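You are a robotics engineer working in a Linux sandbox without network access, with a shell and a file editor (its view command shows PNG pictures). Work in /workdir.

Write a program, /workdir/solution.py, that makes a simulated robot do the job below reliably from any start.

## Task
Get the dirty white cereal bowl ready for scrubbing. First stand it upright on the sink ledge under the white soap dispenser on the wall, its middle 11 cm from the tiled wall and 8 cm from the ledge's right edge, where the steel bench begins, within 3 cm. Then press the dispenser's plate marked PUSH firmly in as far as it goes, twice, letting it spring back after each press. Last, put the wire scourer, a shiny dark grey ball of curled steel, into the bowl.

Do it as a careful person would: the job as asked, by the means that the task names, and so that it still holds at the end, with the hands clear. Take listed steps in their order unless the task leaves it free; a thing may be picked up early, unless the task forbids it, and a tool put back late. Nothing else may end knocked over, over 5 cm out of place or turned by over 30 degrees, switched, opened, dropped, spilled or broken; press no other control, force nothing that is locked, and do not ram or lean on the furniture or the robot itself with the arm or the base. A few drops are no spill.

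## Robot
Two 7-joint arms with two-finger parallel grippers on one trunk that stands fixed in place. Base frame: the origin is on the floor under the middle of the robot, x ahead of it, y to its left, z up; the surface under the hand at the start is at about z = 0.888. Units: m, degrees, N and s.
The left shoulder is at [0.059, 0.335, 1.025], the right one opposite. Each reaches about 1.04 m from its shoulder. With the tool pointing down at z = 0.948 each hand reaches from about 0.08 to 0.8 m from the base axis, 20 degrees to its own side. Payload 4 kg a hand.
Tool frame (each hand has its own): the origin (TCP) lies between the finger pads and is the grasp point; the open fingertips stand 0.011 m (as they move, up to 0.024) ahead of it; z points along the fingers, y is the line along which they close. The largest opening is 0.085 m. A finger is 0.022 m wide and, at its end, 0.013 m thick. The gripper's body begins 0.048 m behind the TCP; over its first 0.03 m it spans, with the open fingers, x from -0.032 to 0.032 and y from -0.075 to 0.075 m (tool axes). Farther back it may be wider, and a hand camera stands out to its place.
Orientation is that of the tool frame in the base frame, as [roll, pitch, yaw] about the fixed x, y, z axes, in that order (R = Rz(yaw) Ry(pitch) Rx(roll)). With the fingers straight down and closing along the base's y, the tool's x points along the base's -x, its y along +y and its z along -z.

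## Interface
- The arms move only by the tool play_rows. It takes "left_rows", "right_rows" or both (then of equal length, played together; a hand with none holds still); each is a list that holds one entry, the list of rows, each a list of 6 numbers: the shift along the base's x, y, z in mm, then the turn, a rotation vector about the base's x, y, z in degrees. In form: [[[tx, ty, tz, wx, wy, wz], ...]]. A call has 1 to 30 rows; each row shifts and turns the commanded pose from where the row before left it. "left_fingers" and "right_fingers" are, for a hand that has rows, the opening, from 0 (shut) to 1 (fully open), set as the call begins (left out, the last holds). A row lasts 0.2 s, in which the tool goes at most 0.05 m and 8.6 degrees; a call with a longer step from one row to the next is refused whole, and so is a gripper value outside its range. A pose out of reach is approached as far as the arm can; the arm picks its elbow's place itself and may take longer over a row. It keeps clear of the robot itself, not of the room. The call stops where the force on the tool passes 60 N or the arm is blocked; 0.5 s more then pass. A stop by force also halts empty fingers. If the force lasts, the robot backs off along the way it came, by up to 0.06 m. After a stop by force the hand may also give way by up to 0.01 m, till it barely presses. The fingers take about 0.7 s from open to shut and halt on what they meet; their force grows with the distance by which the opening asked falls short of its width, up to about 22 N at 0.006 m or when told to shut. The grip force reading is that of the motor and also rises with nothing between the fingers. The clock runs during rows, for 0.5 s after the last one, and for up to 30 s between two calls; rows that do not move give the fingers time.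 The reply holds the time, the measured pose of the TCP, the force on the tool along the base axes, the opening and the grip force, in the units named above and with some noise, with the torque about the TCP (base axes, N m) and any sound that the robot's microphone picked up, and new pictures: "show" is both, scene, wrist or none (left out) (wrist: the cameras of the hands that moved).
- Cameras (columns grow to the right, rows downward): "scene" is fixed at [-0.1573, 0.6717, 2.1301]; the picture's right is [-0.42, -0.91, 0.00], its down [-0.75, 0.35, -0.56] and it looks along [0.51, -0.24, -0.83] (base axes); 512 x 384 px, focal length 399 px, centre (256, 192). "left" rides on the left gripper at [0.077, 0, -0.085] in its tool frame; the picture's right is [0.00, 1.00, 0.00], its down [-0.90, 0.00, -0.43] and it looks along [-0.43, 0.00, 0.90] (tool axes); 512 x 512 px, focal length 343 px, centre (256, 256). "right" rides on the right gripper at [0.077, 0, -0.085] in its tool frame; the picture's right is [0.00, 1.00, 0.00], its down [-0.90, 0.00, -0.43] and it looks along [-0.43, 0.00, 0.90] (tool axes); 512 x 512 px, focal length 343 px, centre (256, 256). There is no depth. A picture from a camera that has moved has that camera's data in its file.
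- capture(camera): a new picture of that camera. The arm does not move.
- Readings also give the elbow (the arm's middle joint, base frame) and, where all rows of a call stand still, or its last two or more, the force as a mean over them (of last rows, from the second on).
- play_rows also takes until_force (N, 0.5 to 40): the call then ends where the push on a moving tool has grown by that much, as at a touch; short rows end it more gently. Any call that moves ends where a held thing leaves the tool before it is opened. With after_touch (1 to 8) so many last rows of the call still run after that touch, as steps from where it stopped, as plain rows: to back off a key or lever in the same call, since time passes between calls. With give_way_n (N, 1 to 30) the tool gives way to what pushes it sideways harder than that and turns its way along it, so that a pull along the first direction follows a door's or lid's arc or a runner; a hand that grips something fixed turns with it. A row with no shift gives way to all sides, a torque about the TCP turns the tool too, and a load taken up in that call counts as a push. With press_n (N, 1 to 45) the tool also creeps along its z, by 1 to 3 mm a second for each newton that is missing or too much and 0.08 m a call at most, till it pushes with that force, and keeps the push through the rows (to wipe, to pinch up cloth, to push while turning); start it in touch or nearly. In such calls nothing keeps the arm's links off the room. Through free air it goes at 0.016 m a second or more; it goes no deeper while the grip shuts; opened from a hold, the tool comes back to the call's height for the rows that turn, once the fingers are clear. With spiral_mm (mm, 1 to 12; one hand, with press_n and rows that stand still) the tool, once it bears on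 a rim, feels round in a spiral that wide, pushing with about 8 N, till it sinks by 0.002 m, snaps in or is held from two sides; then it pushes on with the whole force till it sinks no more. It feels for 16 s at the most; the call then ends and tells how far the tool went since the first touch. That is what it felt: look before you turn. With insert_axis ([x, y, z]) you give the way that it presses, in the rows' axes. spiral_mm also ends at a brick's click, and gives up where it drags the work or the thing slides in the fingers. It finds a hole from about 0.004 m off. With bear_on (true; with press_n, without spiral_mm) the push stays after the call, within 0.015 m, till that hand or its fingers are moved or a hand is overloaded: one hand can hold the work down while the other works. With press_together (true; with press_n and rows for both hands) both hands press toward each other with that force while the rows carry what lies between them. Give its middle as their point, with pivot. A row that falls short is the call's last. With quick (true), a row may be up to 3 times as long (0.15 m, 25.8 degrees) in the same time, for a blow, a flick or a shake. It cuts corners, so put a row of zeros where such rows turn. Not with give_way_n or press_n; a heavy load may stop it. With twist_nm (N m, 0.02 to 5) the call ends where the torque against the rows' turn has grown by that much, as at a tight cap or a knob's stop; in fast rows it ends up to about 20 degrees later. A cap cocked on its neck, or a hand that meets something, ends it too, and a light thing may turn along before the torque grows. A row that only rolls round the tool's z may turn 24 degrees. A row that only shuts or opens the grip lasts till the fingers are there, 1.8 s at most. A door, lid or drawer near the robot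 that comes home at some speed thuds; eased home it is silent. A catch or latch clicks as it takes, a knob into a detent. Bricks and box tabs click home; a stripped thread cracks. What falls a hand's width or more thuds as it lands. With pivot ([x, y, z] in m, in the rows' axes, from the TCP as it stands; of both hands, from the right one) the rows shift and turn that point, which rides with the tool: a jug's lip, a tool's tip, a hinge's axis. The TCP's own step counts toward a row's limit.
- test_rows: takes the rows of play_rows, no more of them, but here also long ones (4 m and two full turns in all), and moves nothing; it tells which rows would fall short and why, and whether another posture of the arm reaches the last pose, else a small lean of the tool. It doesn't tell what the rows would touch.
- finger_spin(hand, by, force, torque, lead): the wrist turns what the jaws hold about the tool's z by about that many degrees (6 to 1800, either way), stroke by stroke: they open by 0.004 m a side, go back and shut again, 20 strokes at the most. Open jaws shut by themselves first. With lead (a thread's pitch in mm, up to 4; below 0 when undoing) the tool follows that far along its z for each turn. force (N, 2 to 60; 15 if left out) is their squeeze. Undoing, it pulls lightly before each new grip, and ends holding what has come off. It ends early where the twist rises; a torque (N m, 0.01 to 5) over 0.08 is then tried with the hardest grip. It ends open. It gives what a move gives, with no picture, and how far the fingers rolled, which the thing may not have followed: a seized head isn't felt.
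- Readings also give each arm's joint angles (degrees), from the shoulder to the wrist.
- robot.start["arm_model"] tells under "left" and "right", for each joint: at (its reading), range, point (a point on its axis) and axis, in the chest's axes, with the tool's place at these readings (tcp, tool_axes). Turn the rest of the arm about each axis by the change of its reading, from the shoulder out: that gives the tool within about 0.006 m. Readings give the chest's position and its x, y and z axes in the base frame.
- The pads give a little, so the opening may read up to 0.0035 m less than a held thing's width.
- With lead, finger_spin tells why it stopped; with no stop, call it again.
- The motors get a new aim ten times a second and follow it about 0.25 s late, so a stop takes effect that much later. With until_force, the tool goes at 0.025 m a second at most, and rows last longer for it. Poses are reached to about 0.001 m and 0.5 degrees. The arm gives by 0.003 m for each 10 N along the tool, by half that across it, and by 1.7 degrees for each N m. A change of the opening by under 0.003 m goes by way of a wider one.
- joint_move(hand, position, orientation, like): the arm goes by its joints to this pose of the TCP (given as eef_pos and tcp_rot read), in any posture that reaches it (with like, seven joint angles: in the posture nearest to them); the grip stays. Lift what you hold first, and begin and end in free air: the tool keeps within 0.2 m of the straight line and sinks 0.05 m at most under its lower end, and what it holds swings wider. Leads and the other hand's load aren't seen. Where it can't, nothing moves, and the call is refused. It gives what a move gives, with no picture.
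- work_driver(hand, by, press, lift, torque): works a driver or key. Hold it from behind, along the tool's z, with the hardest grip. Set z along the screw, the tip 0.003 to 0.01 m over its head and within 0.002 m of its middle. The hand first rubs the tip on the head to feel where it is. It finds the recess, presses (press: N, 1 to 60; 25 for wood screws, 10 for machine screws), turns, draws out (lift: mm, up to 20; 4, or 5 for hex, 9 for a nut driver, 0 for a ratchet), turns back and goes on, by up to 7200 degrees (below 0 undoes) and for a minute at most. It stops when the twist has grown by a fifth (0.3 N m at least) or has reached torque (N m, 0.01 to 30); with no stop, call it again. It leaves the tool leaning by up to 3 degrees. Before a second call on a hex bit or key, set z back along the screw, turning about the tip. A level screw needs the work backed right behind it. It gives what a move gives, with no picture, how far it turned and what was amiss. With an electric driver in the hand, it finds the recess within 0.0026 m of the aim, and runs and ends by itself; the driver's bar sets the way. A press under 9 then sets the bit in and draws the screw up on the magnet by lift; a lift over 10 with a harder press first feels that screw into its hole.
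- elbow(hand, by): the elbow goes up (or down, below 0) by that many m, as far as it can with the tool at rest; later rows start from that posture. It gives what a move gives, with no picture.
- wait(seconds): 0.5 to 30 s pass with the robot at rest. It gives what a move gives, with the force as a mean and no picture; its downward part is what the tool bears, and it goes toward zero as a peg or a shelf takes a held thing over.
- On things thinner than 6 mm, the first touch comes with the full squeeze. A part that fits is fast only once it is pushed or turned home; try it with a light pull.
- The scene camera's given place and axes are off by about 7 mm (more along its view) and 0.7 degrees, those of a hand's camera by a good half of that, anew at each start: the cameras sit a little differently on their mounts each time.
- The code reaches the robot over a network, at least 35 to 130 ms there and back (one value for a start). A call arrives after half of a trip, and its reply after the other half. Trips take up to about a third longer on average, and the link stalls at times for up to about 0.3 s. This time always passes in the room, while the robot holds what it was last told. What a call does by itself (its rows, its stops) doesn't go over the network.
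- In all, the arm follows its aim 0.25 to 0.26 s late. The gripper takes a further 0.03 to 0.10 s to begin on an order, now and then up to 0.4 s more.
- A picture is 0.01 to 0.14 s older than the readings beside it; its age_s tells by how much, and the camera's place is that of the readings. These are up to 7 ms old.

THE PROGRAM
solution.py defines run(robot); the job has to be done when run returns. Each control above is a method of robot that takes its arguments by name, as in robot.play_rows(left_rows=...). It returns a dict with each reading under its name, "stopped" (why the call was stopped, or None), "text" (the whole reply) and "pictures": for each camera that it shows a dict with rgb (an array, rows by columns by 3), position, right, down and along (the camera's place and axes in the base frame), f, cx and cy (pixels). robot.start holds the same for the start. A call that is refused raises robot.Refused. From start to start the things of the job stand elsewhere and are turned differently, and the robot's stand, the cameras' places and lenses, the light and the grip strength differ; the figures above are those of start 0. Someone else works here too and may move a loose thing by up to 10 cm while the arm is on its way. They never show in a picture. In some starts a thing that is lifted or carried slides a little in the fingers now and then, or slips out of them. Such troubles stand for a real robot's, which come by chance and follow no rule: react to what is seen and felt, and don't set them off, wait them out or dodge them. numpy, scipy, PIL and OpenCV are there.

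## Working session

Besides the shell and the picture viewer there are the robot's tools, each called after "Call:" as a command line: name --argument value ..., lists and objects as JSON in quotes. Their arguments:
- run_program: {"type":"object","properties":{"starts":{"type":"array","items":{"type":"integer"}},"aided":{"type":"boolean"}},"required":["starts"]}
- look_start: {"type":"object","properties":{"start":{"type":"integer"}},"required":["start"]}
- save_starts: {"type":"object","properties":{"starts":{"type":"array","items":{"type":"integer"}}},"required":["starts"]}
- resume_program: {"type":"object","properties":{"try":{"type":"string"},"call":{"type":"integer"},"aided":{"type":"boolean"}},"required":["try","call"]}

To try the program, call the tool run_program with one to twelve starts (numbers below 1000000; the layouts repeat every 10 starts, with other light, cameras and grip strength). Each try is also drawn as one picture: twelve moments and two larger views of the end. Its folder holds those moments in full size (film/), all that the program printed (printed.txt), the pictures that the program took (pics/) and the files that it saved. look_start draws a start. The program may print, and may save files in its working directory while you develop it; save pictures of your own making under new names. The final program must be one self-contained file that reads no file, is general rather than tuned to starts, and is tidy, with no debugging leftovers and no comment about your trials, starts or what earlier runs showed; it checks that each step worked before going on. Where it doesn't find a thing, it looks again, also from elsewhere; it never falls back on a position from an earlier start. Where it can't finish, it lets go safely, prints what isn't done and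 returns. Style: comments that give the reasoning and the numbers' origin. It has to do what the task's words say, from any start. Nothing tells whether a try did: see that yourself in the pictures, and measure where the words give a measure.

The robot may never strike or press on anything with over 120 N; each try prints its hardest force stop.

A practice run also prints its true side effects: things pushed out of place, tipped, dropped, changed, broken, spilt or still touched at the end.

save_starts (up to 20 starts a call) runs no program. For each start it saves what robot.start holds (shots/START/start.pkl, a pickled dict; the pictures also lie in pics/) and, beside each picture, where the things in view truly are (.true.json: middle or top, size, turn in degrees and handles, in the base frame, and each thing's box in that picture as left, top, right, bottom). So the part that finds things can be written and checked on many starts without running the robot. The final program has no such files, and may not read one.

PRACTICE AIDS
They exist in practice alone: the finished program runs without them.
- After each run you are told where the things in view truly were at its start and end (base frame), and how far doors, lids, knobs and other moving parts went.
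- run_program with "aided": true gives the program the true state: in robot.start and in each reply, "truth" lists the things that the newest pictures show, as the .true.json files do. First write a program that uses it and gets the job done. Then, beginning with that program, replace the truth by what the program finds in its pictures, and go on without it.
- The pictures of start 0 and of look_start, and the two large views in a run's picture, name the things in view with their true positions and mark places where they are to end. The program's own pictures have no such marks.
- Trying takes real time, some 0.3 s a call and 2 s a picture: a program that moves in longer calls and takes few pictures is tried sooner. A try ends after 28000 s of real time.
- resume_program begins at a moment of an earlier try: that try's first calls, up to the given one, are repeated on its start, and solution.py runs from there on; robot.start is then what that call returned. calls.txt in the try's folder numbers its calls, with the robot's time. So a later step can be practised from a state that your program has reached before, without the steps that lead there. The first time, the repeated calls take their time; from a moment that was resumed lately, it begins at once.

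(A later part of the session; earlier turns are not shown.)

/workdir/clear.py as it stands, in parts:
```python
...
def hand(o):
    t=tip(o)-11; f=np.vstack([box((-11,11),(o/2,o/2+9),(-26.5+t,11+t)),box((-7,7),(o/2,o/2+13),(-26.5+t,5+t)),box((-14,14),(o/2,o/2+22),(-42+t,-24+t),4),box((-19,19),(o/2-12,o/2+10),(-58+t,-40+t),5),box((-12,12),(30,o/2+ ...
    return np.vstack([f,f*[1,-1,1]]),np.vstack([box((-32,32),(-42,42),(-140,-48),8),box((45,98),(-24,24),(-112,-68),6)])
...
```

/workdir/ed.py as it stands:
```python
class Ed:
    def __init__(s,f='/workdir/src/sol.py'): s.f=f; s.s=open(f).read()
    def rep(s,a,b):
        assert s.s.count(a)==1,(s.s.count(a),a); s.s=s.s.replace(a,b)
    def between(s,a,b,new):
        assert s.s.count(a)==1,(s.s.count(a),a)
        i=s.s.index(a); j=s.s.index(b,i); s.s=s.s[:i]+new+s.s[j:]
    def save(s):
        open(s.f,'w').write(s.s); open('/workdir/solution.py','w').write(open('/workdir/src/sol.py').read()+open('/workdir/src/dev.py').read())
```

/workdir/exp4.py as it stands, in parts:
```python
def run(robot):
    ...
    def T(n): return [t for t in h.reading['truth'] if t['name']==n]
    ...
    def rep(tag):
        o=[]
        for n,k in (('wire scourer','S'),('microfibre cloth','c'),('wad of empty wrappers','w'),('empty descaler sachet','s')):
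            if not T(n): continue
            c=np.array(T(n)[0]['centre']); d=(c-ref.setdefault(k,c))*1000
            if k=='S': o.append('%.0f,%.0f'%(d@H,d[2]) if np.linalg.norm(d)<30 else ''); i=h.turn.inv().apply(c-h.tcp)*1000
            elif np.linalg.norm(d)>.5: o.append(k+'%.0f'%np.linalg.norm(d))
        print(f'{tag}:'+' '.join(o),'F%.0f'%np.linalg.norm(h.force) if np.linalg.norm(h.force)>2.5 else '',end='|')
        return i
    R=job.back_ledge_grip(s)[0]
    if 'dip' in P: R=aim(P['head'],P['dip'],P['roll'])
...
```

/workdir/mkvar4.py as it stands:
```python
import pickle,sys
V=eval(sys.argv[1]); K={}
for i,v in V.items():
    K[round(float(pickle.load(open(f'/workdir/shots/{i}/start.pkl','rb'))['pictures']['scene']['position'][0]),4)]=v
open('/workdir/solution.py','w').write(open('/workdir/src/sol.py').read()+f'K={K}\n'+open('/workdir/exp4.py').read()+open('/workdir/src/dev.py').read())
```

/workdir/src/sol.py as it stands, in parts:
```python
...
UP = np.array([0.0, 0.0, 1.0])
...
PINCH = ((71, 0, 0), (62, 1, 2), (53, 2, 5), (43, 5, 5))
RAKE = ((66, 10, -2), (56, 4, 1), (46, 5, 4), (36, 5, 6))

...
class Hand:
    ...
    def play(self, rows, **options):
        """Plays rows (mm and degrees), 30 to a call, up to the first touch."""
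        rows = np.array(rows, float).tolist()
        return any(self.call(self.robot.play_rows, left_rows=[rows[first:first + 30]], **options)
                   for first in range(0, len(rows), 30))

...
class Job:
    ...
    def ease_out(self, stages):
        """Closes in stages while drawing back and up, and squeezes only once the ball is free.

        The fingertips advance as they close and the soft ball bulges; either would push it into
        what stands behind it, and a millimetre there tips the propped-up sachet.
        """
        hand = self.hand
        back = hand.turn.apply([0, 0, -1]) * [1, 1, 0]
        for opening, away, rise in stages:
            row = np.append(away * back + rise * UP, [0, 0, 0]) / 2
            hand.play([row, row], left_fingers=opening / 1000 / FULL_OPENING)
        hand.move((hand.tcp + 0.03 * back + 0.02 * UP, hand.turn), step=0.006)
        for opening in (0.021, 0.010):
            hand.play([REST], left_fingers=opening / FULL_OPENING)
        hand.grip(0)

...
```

Call:
run_program --starts '[0,1,2,3,4,5,6,7]' --aided true

```text
start 0: the program ran to its end; ended at 35 s after 16 calls; force stops 0; side effects: wire scourer is still touched; picture: runs/024_start0/film.png
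truly, at the start (base frame, m): cereal bowl middle [0.38, 0.395, 0.914], turned -90.0 degrees; sink ledge top [0.54, 0.395, 0.88], turned -90.0 degrees; dish soap dispenser push pad middle [0.802, 0.36, 1.172], slid to -0.0 (shut 0.0, open 0.012); wire scourer middle [0.77, 1.032, 0.905]; dish brush middle [0.528, -0.33, 0.908], turned 86.0 degrees; teaspoon middle [0.48, -0.435, 0.895], turned -88.0 degrees; ramekin middle [0.595, -0.1, 0.935], turned -90.0 degrees; sponge middle [0.69, -0.25, 0.904]; spoon middle [0.48, 0.02, 0.897], turned -86.0 degrees; dinner plate middle [0.71, -0.48, 0.9], turned -90.0 degrees; top drawer middle [0.354, -0.542, 0.732], slid to 0.0 (shut 0.0, open 0.42)
truly, at the end (base frame, m): cereal bowl middle [0.38, 0.395, 0.914], turned -90.0 degrees; sink ledge top [0.54, 0.395, 0.88], turned -90.0 degrees; dish soap dispenser push pad middle [0.802, 0.36, 1.172], slid to -0.0 (shut 0.0, open 0.012); wire scourer middle [0.677, 0.957, 0.981]; cream cleaner bottle middle [0.811, 0.904, 1.028], turned -18.0 degrees; scouring pad middle [0.812, 0.971, 0.894]; microfibre cloth middle [0.69, 1.102, 0.902]; scouring pad middle [0.831, 0.993, 0.919]; wad of empty wrappers middle [0.82, 1.071, 0.912]; cream cleaner flip lid middle [0.799, 0.936, 1.166], turned to 150.0 degrees (shut 0.0, open 165.0); empty descaler sachet middle [0.814, 1.101, 0.962]; tap lever middle [0.75, 0.688, 0.979], turned to 0.0 degrees (shut 0.0, open 38.0); dish brush middle [0.528, -0.33, 0.908], turned 86.0 degrees; tap heat knob middle [0.808, 0.714, 0.946], turned to -0.0 degrees (shut 0.0, open 60.0); tap spout middle [0.729, 0.77, 1.199], turned to 0.0 degrees (shut -55.0, open 55.0); teaspoon middle [0.48, -0.435, 0.895], turned -88.0 degrees
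truly, parts that move: dish soap dispenser push pad slides from 0 (shut) to 12 (open) mm: -0 at the start, -0 to -0 on the way, -0 at the end; top drawer slides from 0 (shut) to 420 (open) mm: 0 at the start, 0 to 0 on the way, 0 at the end; tap spout turns from -55 (shut) to 55 (open) degrees: 0 at the start, 0 to 0 on the way, 0 at the end; tap lever turns from 0 (shut) to 38 (open) degrees: 0 at the start, 0 to 0 on the way, 0 at the end; tap heat knob turns from 0 (shut) to 60 (open) degrees: -0 at the start, -0 to -0 on the way, -0 at the end; cream cleaner flip lid turns from 0 (shut) to 165 (open) degrees: 150 at the start, 150 to 150 on the way, 150 at the end; spray trigger turns from 0 (shut) to 20 (open) degrees: -0 at the start, -0 to -0 on the way, -0 at the end
{'u': 1, 'left': 2, 'd': 13}
:0,0 |in:0,0 |66:-2,0 |56:-5,0 |46:-7,2 |36:-9,6 |end: |held [ 1.  1. 26.] 0.0116
cpu 0 sim 34.9

start 1: the program ran to its end; ended at 34 s after 16 calls; force stops 0; side effects: wire scourer is still touched; picture: runs/024_start1/film.png
truly, at the start (base frame, m): cereal bowl middle [0.348, 0.353, 0.914], turned -178.0 degrees; sink ledge top [0.54, 0.345, 0.88], turned -90.0 degrees; dish soap dispenser push pad middle [0.802, 0.31, 1.172], slid to -0.0 (shut 0.0, open 0.012); wire scourer middle [0.77, 0.982, 0.905]; dish brush middle [0.528, -0.38, 0.908], turned 86.0 degrees; teaspoon middle [0.48, -0.485, 0.895], turned -88.0 degrees; ramekin middle [0.595, -0.15, 0.935], turned -90.0 degrees; spoon middle [0.48, -0.03, 0.897], turned -86.0 degrees; sponge middle [0.69, -0.3, 0.904]
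truly, at the end (base frame, m): cereal bowl middle [0.348, 0.353, 0.914], turned -178.0 degrees; dish soap dispenser push pad middle [0.802, 0.31, 1.172], slid to -0.0 (shut 0.0, open 0.012); wire scourer middle [0.675, 0.904, 0.983]; cream cleaner bottle middle [0.811, 0.854, 1.028], turned -18.0 degrees; scouring pad middle [0.812, 0.921, 0.894]; microfibre cloth middle [0.69, 1.052, 0.902]; scouring pad middle [0.83, 0.944, 0.919]; wad of empty wrappers middle [0.82, 1.021, 0.912]; empty descaler sachet middle [0.814, 1.051, 0.962]; cream cleaner flip lid middle [0.799, 0.886, 1.166], turned to 150.0 degrees (shut 0.0, open 165.0); dish brush middle [0.528, -0.38, 0.908], turned 86.0 degrees; tap heat knob middle [0.808, 0.664, 0.946], turned to -0.0 degrees (shut 0.0, open 60.0); tap spout middle [0.729, 0.72, 1.199], turned to 0.0 degrees (shut -55.0, open 55.0); teaspoon middle [0.48, -0.485, 0.895], turned -88.0 degrees; ramekin middle [0.595, -0.15, 0.935], turned -90.0 degrees; spray bottle middle [0.826, 0.578, 0.998], turned -80.0 degrees
truly, parts that move: dish soap dispenser push pad slides from 0 (shut) to 12 (open) mm: -0 at the start, -0 to -0 on the way, -0 at the end; tap spout turns from -55 (shut) to 55 (open) degrees: 0 at the start, 0 to 0 on the way, 0 at the end; tap lever turns from 0 (shut) to 38 (open) degrees: 0 at the start, 0 to 0 on the way, 0 at the end; tap heat knob turns from 0 (shut) to 60 (open) degrees: -0 at the start, -0 to -0 on the way, -0 at the end; cream cleaner flip lid turns from 0 (shut) to 165 (open) degrees: 150 at the start, 150 to 150 on the way, 150 at the end
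{'u': -6, 'left': 2, 'd': 11}
:0,0 |in:0,0 |66:-8,-1 |56:-13,0 |46:-16,2 |36:-18,7 |end: |held [-1. -1. 17.] 0.0107
cpu 0 sim 34.1

start 2: the program ran to its end; ended at 36 s after 16 calls; force stops 0; side effects: wire scourer is still touched; picture: runs/024_start2/film.png
truly, at the start (base frame, m): cereal bowl middle [0.355, 0.273, 0.914], turned 179.0 degrees; sink ledge top [0.59, 0.295, 0.88], turned -90.0 degrees; dish soap dispenser push pad middle [0.852, 0.26, 1.172], slid to -0.0 (shut 0.0, open 0.012); wire scourer middle [0.82, 0.932, 0.905]; dish brush middle [0.578, -0.43, 0.908], turned 86.0 degrees; teaspoon middle [0.53, -0.535, 0.895], turned -88.0 degrees; spoon middle [0.53, -0.08, 0.897], turned -86.0 degrees; ramekin middle [0.645, -0.2, 0.935], turned -90.0 degrees; sponge middle [0.74, -0.35, 0.904]
truly, at the end (base frame, m): cereal bowl middle [0.355, 0.273, 0.914], turned 179.0 degrees; dish soap dispenser push pad middle [0.852, 0.26, 1.172], slid to -0.0 (shut 0.0, open 0.012); wire scourer middle [0.725, 0.858, 0.987]; cream cleaner bottle middle [0.861, 0.804, 1.028], turned -18.0 degrees; microfibre cloth middle [0.74, 1.002, 0.902]; scouring pad middle [0.862, 0.871, 0.894]; scouring pad middle [0.881, 0.893, 0.919]; cream cleaner flip lid middle [0.849, 0.836, 1.166], turned to 150.0 degrees (shut 0.0, open 165.0); empty descaler sachet middle [0.864, 1.001, 0.962]; wad of empty wrappers middle [0.87, 0.971, 0.912]; tap lever middle [0.8, 0.588, 0.979], turned to 0.0 degrees (shut 0.0, open 38.0); tap spout middle [0.779, 0.67, 1.199], turned to 0.0 degrees (shut -55.0, open 55.0); dish brush middle [0.578, -0.43, 0.908], turned 86.0 degrees; teaspoon middle [0.53, -0.535, 0.895], turned -88.0 degrees;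 spoon middle [0.53, -0.08, 0.897], turned -86.0 degrees; spray bottle middle [0.876, 0.528, 0.998], turned -80.0 degrees
truly, parts that move: dish soap dispenser push pad slides from 0 (shut) to 12 (open) mm: -0 at the start, -0 to -0 on the way, -0 at the end; tap spout turns from -55 (shut) to 55 (open) degrees: 0 at the start, 0 to 0 on the way, 0 at the end; tap lever turns from 0 (shut) to 38 (open) degrees: 0 at the start, 0 to 0 on the way, 0 at the end; cream cleaner flip lid turns from 0 (shut) to 165 (open) degrees: 150 at the start, 150 to 150 on the way, 150 at the end; spray trigger turns from 0 (shut) to 20 (open) degrees: -0 at the start, -0 to -0 on the way, -0 at the end
{'u': -3, 'left': 5, 'd': 11}
:0,0 |in:0,0 |66:-7,-1 |56:-12,-1 |46:-14,1 |36:-17,5 |end: |held [-1.  0. 20.] 0.0101
cpu 0 sim 36.4

start 3: the program ran to its end; ended at 35 s after 16 calls; force stops 0; side effects: wire scourer is still touched; picture: runs/024_start3/film.png
truly, at the start (base frame, m): cereal bowl middle [0.356, 0.345, 0.914], turned -90.0 degrees; sink ledge top [0.54, 0.345, 0.88], turned -90.0 degrees; dish soap dispenser push pad middle [0.802, 0.31, 1.172], slid to -0.0 (shut 0.0, open 0.012); wire scourer middle [0.77, 0.982, 0.905]; dish brush middle [0.528, -0.38, 0.908], turned 86.0 degrees; teaspoon middle [0.48, -0.485, 0.895], turned -88.0 degrees; ramekin middle [0.595, -0.15, 0.935], turned -90.0 degrees; spoon middle [0.48, -0.03, 0.897], turned -86.0 degrees; sponge middle [0.69, -0.3, 0.904]
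truly, at the end (base frame, m): cereal bowl middle [0.356, 0.345, 0.914], turned -90.0 degrees; sink ledge top [0.54, 0.345, 0.88], turned -90.0 degrees; dish soap dispenser push pad middle [0.802, 0.31, 1.172], slid to -0.0 (shut 0.0, open 0.012); wire scourer middle [0.682, 0.908, 0.99]; cream cleaner bottle middle [0.811, 0.854, 1.028], turned -18.0 degrees; scouring pad middle [0.812, 0.921, 0.894]; microfibre cloth middle [0.69, 1.052, 0.902]; scouring pad middle [0.83, 0.944, 0.919]; cream cleaner flip lid middle [0.799, 0.886, 1.166], turned to 150.0 degrees (shut 0.0, open 165.0); empty descaler sachet middle [0.814, 1.051, 0.962]; wad of empty wrappers middle [0.82, 1.021, 0.912]; dish brush middle [0.528, -0.38, 0.908], turned 86.0 degrees; tap lever middle [0.75, 0.638, 0.979], turned to 0.0 degrees (shut 0.0, open 38.0); tap spout middle [0.729, 0.72, 1.199], turned to 0.0 degrees (shut -55.0, open 55.0); tap heat knob middle [0.808, 0.664, 0.946], turned to -0.0 degrees (shut 0.0, open 60.0); teaspoon middle [0.48, -0.485, 0.895], turned -88.0 degrees
truly, parts that move: dish soap dispenser push pad slides from 0 (shut) to 12 (open) mm: -0 at the start, -0 to -0 on the way, -0 at the end; tap spout turns from -55 (shut) to 55 (open) degrees: 0 at the start, 0 to 0 on the way, 0 at the end; tap lever turns from 0 (shut) to 38 (open) degrees: 0 at the start, 0 to 0 on the way, 0 at the end; tap heat knob turns from 0 (shut) to 60 (open) degrees: -0 at the start, -0 to -0 on the way, -0 at the end; cream cleaner flip lid turns from 0 (shut) to 165 (open) degrees: 150 at the start, 150 to 150 on the way, 150 at the end
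{'u': 1, 'left': 0, 'd': 9}
:0,0 |in:0,0 |66:-4,0 |56:-6,0 |46:-9,2 |36:-11,8 |end: |held [ 0.  1. 17.] 0.0103
cpu 0 sim 34.6

start 4: the program ran to its end; ended at 38 s after 16 calls; force stops 0; side effects: wire scourer is still touched; picture: runs/024_start4/film.png
truly, at the start (base frame, m): cereal bowl middle [0.371, 0.345, 0.914], turned -90.0 degrees; sink ledge top [0.54, 0.345, 0.88], turned -90.0 degrees; dish soap dispenser push pad middle [0.802, 0.31, 1.172], slid to -0.0 (shut 0.0, open 0.012); wire scourer middle [0.77, 0.982, 0.905]; dish brush middle [0.528, -0.38, 0.908], turned 86.0 degrees; teaspoon middle [0.48, -0.485, 0.895], turned -88.0 degrees; ramekin middle [0.595, -0.15, 0.935], turned -90.0 degrees; spoon middle [0.48, -0.03, 0.897], turned -86.0 degrees; sponge middle [0.69, -0.3, 0.904]
truly, at the end (base frame, m): cereal bowl middle [0.371, 0.345, 0.914], turned -90.0 degrees; dish soap dispenser push pad middle [0.802, 0.31, 1.172], slid to -0.0 (shut 0.0, open 0.012); wire scourer middle [0.671, 0.909, 0.987]; cream cleaner bottle middle [0.811, 0.854, 1.028], turned -18.0 degrees; scouring pad middle [0.811, 0.921, 0.894]; microfibre cloth middle [0.69, 1.052, 0.902]; scouring pad middle [0.83, 0.944, 0.919]; wad of empty wrappers middle [0.819, 1.021, 0.912]; cream cleaner flip lid middle [0.799, 0.886, 1.166], turned to 150.0 degrees (shut 0.0, open 165.0); empty descaler sachet middle [0.817, 1.072, 0.92]; dish brush middle [0.528, -0.38, 0.908], turned 86.0 degrees; tap spout middle [0.729, 0.72, 1.199], turned to 0.0 degrees (shut -55.0, open 55.0); teaspoon middle [0.48, -0.485, 0.895], turned -88.0 degrees; ramekin middle [0.595, -0.15, 0.935], turned -90.0 degrees; spray bottle middle [0.826, 0.578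, 0.998], turned -80.0 degrees; spoon middle [0.48, -0.03, 0.897], turned -86.0 degrees
truly, parts that move: dish soap dispenser push pad slides from 0 (shut) to 12 (open) mm: -0 at the start, -0 to -0 on the way, -0 at the end; tap spout turns from -55 (shut) to 55 (open) degrees: 0 at the start, 0 to 0 on the way, 0 at the end; tap lever turns from 0 (shut) to 38 (open) degrees: 0 at the start, 0 to 0 on the way, 0 at the end; tap heat knob turns from 0 (shut) to 60 (open) degrees: -0 at the start, -0 to -0 on the way, -0 at the end; cream cleaner flip lid turns from 0 (shut) to 165 (open) degrees: 150 at the start, 150 to 150 on the way, 150 at the end
{'u': -3, 'left': 2, 'd': 11}
:0,0 |in:0,0 |66:-7,0 w1 s47 |56:-12,-1 w1 s47 |46:-15,1 w1 s47 |36:-18,6 w1 s47 |end: w1 s47 |held [ 3.  0. 16.] 0.0119
cpu 0 sim 38.2

start 5: the program ran to its end; ended at 34 s after 16 calls; force stops 0; side effects: wire scourer is still touched; picture: runs/024_start5/film.png
truly, at the start (base frame, m): cereal bowl middle [0.4, 0.345, 0.914], turned -90.0 degrees; sink ledge top [0.59, 0.345, 0.88], turned -90.0 degrees; dish soap dispenser push pad middle [0.852, 0.31, 1.172], slid to -0.0 (shut 0.0, open 0.012); wire scourer middle [0.82, 0.982, 0.905]; dish brush middle [0.578, -0.38, 0.908], turned 86.0 degrees; teaspoon middle [0.53, -0.485, 0.895], turned -88.0 degrees; ramekin middle [0.645, -0.15, 0.935], turned -90.0 degrees; spoon middle [0.53, -0.03, 0.897], turned -86.0 degrees; sponge middle [0.74, -0.3, 0.904]
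truly, at the end (base frame, m): cereal bowl middle [0.4, 0.345, 0.914], turned -90.0 degrees; dish soap dispenser push pad middle [0.852, 0.31, 1.172], slid to -0.0 (shut 0.0, open 0.012); wire scourer middle [0.725, 0.899, 0.978]; cream cleaner bottle middle [0.861, 0.854, 1.028], turned -18.0 degrees; microfibre cloth middle [0.74, 1.052, 0.902]; scouring pad middle [0.863, 0.919, 0.894]; scouring pad middle [0.88, 0.944, 0.918]; wad of empty wrappers middle [0.87, 1.021, 0.912]; empty descaler sachet middle [0.864, 1.051, 0.962]; cream cleaner flip lid middle [0.849, 0.886, 1.166], turned to 150.0 degrees (shut 0.0, open 165.0); tap lever middle [0.8, 0.638, 0.979], turned to 0.0 degrees (shut 0.0, open 38.0); tap heat knob middle [0.858, 0.664, 0.946], turned to -0.0 degrees (shut 0.0, open 60.0); tap spout middle [0.779, 0.72, 1.199], turned to 0.0 degrees (shut -55.0, open 55.0); dish brush middle [0.578, -0.38, 0.908], turned 86.0 degrees; teaspoon middle [0.53, -0.485, 0.895], turned -88.0 degrees; spray bottle middle [0.876, 0.578, 0.998], turned -80.0 degrees
truly, parts that move: dish soap dispenser push pad slides from 0 (shut) to 12 (open) mm: -0 at the start, -0 to -0 on the way, -0 at the end; tap spout turns from -55 (shut) to 55 (open) degrees: 0 at the start, 0 to 0 on the way, 0 at the end; tap lever turns from 0 (shut) to 38 (open) degrees: 0 at the start, 0 to 0 on the way, 0 at the end; tap heat knob turns from 0 (shut) to 60 (open) degrees: -0 at the start, -0 to -0 on the way, -0 at the end; cream cleaner flip lid turns from 0 (shut) to 165 (open) degrees: 150 at the start, 150 to 150 on the way, 150 at the end; spray trigger turns from 0 (shut) to 20 (open) degrees: -0 at the start, -0 to -0 on the way, -0 at the end
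{'u': -6, 'left': 5, 'd': 13}
:0,0 |in:0,0 |66:-6,-1 |56:-10,-3 |46:-14,-2 |36:-17,1 |end: |held [-7.  3. 23.] 0.0102
cpu 0 sim 33.5

start 6: the program ran to its end; ended at 37 s after 16 calls; force stops 0; side effects: wire scourer is still touched; picture: runs/024_start6/film.png
truly, at the start (base frame, m): cereal bowl middle [0.437, 0.345, 0.914], turned 178.0 degrees; dish soap dispenser push pad middle [0.802, 0.31, 1.172], slid to -0.0 (shut 0.0, open 0.012); wire scourer middle [0.77, 0.982, 0.905]; dish brush middle [0.528, -0.38, 0.908], turned 86.0 degrees; teaspoon middle [0.48, -0.485, 0.895], turned -88.0 degrees; ramekin middle [0.595, -0.15, 0.935], turned -90.0 degrees; spoon middle [0.48, -0.03, 0.897], turned -86.0 degrees; sponge middle [0.69, -0.3, 0.904]
truly, at the end (base frame, m): cereal bowl middle [0.437, 0.345, 0.914], turned 178.0 degrees; dish soap dispenser push pad middle [0.802, 0.31, 1.172], slid to -0.0 (shut 0.0, open 0.012); wire scourer middle [0.67, 0.907, 0.989]; cream cleaner bottle middle [0.811, 0.854, 1.028], turned -18.0 degrees; scouring pad middle [0.811, 0.921, 0.894]; microfibre cloth middle [0.689, 1.052, 0.901]; scouring pad middle [0.83, 0.944, 0.919]; wad of empty wrappers middle [0.819, 1.022, 0.912]; cream cleaner flip lid middle [0.799, 0.886, 1.166], turned to 150.0 degrees (shut 0.0, open 165.0); empty descaler sachet middle [0.815, 1.069, 0.92]; tap lever middle [0.75, 0.638, 0.979], turned to 0.0 degrees (shut 0.0, open 38.0); dish brush middle [0.528, -0.38, 0.908], turned 86.0 degrees; tap heat knob middle [0.808, 0.664, 0.946], turned to -0.0 degrees (shut 0.0, open 60.0); tap spout middle [0.729, 0.72, 1.199], turned to 0.0 degrees (shut -55.0, open 55.0); teaspoon middle [0.48, -0.485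, 0.895], turned -88.0 degrees; ramekin middle [0.595, -0.15, 0.935], turned -90.0 degrees
truly, parts that move: dish soap dispenser push pad slides from 0 (shut) to 12 (open) mm: -0 at the start, -0 to -0 on the way, -0 at the end; tap spout turns from -55 (shut) to 55 (open) degrees: 0 at the start, 0 to 0 on the way, 0 at the end; tap lever turns from 0 (shut) to 38 (open) degrees: 0 at the start, 0 to 0 on the way, 0 at the end; tap heat knob turns from 0 (shut) to 60 (open) degrees: -0 at the start, -0 to -0 on the way, -0 at the end; cream cleaner flip lid turns from 0 (shut) to 165 (open) degrees: 150 at the start, 150 to 150 on the way, 150 at the end; spray trigger turns from 0 (shut) to 20 (open) degrees: -0 at the start, -0 to -0 on the way, -0 at the end
{'u': -5, 'left': 0, 'd': 9}
:0,0 |in:0,0 |66:-9,-1 w1 s46 |56:-15,0 c1 w1 s46 |46:-19,2 c1 w1 s46 |36:-21,6 c1 w1 s46 |end: c1 w1 s46 |held [ 5.  0. 11.] 0.0119
cpu 0 sim 37.0

start 7: the program ran to its end; ended at 37 s after 16 calls; force stops 0; side effects: wire scourer is still touched; picture: runs/024_start7/film.png
truly, at the start (base frame, m): cereal bowl middle [0.545, 0.345, 0.914], turned -90.0 degrees; sink ledge top [0.54, 0.345, 0.88], turned -90.0 degrees; dish soap dispenser push pad middle [0.802, 0.31, 1.172], slid to -0.0 (shut 0.0, open 0.012); wire scourer middle [0.77, 0.982, 0.905]; dish brush middle [0.528, -0.38, 0.908], turned 86.0 degrees; teaspoon middle [0.48, -0.485, 0.895], turned -88.0 degrees; ramekin middle [0.595, -0.15, 0.935], turned -90.0 degrees; spoon middle [0.48, -0.03, 0.897], turned -86.0 degrees; sponge middle [0.69, -0.3, 0.904]
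truly, at the end (base frame, m): cereal bowl middle [0.545, 0.345, 0.914], turned -90.0 degrees; sink ledge top [0.54, 0.345, 0.88], turned -90.0 degrees; dish soap dispenser push pad middle [0.802, 0.31, 1.172], slid to -0.0 (shut 0.0, open 0.012); wire scourer middle [0.681, 0.911, 0.991]; cream cleaner bottle middle [0.811, 0.854, 1.028], turned -18.0 degrees; microfibre cloth middle [0.69, 1.052, 0.902]; scouring pad middle [0.812, 0.921, 0.894]; scouring pad middle [0.83, 0.944, 0.919]; cream cleaner flip lid middle [0.799, 0.886, 1.166], turned to 150.0 degrees (shut 0.0, open 165.0); empty descaler sachet middle [0.814, 1.051, 0.962]; wad of empty wrappers middle [0.82, 1.021, 0.912]; dish brush middle [0.528, -0.38, 0.908], turned 86.0 degrees; tap spout middle [0.729, 0.72, 1.199], turned to 0.0 degrees (shut -55.0, open 55.0); teaspoon middle [0.48, -0.485, 0.895], turned -88.0 degrees; ramekin middle [0.595, -0.15, 0.935], turned -90.0 degrees; spray bottle middle [0.826, 0.578, 0.998], turned -80.0 degrees
truly, parts that move: dish soap dispenser push pad slides from 0 (shut) to 12 (open) mm: -0 at the start, -0 to -0 on the way, -0 at the end; tap spout turns from -55 (shut) to 55 (open) degrees: 0 at the start, 0 to 0 on the way, 0 at the end; tap lever turns from 0 (shut) to 38 (open) degrees: 0 at the start, 0 to 0 on the way, 0 at the end; tap heat knob turns from 0 (shut) to 60 (open) degrees: -0 at the start, -0 to -0 on the way, -0 at the end; cream cleaner flip lid turns from 0 (shut) to 165 (open) degrees: 150 at the start, 150 to 150 on the way, 150 at the end
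{'u': -1, 'left': 5, 'd': 13}
:0,0 |in:0,0 |66:-3,0 |56:-7,0 |46:-9,2 |36:-11,9 |end: |held [-3.  2. 23.] 0.0107
cpu 0 sim 36.6
```

```bash
cd /workdir; python3 - <<'EOF'
from ed import Ed
e=Ed()
e.rep('''            row = np.append(away * back + rise * UP, [0, 0, 0]) / 2
            hand.play([row, row], left_fingers''','''            row = np.append(away * back + rise * UP, [0, 0, 0])
            hand.play([row / 4] * 4, left_fingers''')
e.rep("RAKE = ((66, 10, -2), (56, 4, 1), (46, 5, 4), (36, 5, 6))","RAKE = ((68, 12, -5), (56, 3, 1), (46, 4, 4), (36, 5, 6))")
e.save()
s=open('/workdir/exp4.py').read()
s=s.replace("elif np.linalg.norm(d)>.5: o.append(k+'%.0f'%np.linalg.norm(d))","""elif np.linalg.norm(d)>.5: o.append(k+'%.0f'%np.linalg.norm(d))
            elif k=='s':
                q=np.array(T(n)[0]['corners']); e=np.abs(q-ref.setdefault('q',q)).sum()*1000
                if e>.5: o.append('q%.0f'%e)""")
open('/workdir/exp4.py','w').write(s)
EOF
python3 mkvar4.py "{0:dict(u=0,left=2,d=11),1:dict(u=-2,left=1,d=10),2:dict(u=2,left=3,d=10),3:dict(u=-3,left=4,d=11),4:dict(u=0,left=2,d=11),5:dict(u=1,left=0,d=12),6:dict(u=-2,left=0,d=9),7:dict(u=3,left=2,d=12),8:dict(u=-1,left=5,d=10),9:dict(u=1,left=4,d=11)}"
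```

```text
(no output)
```

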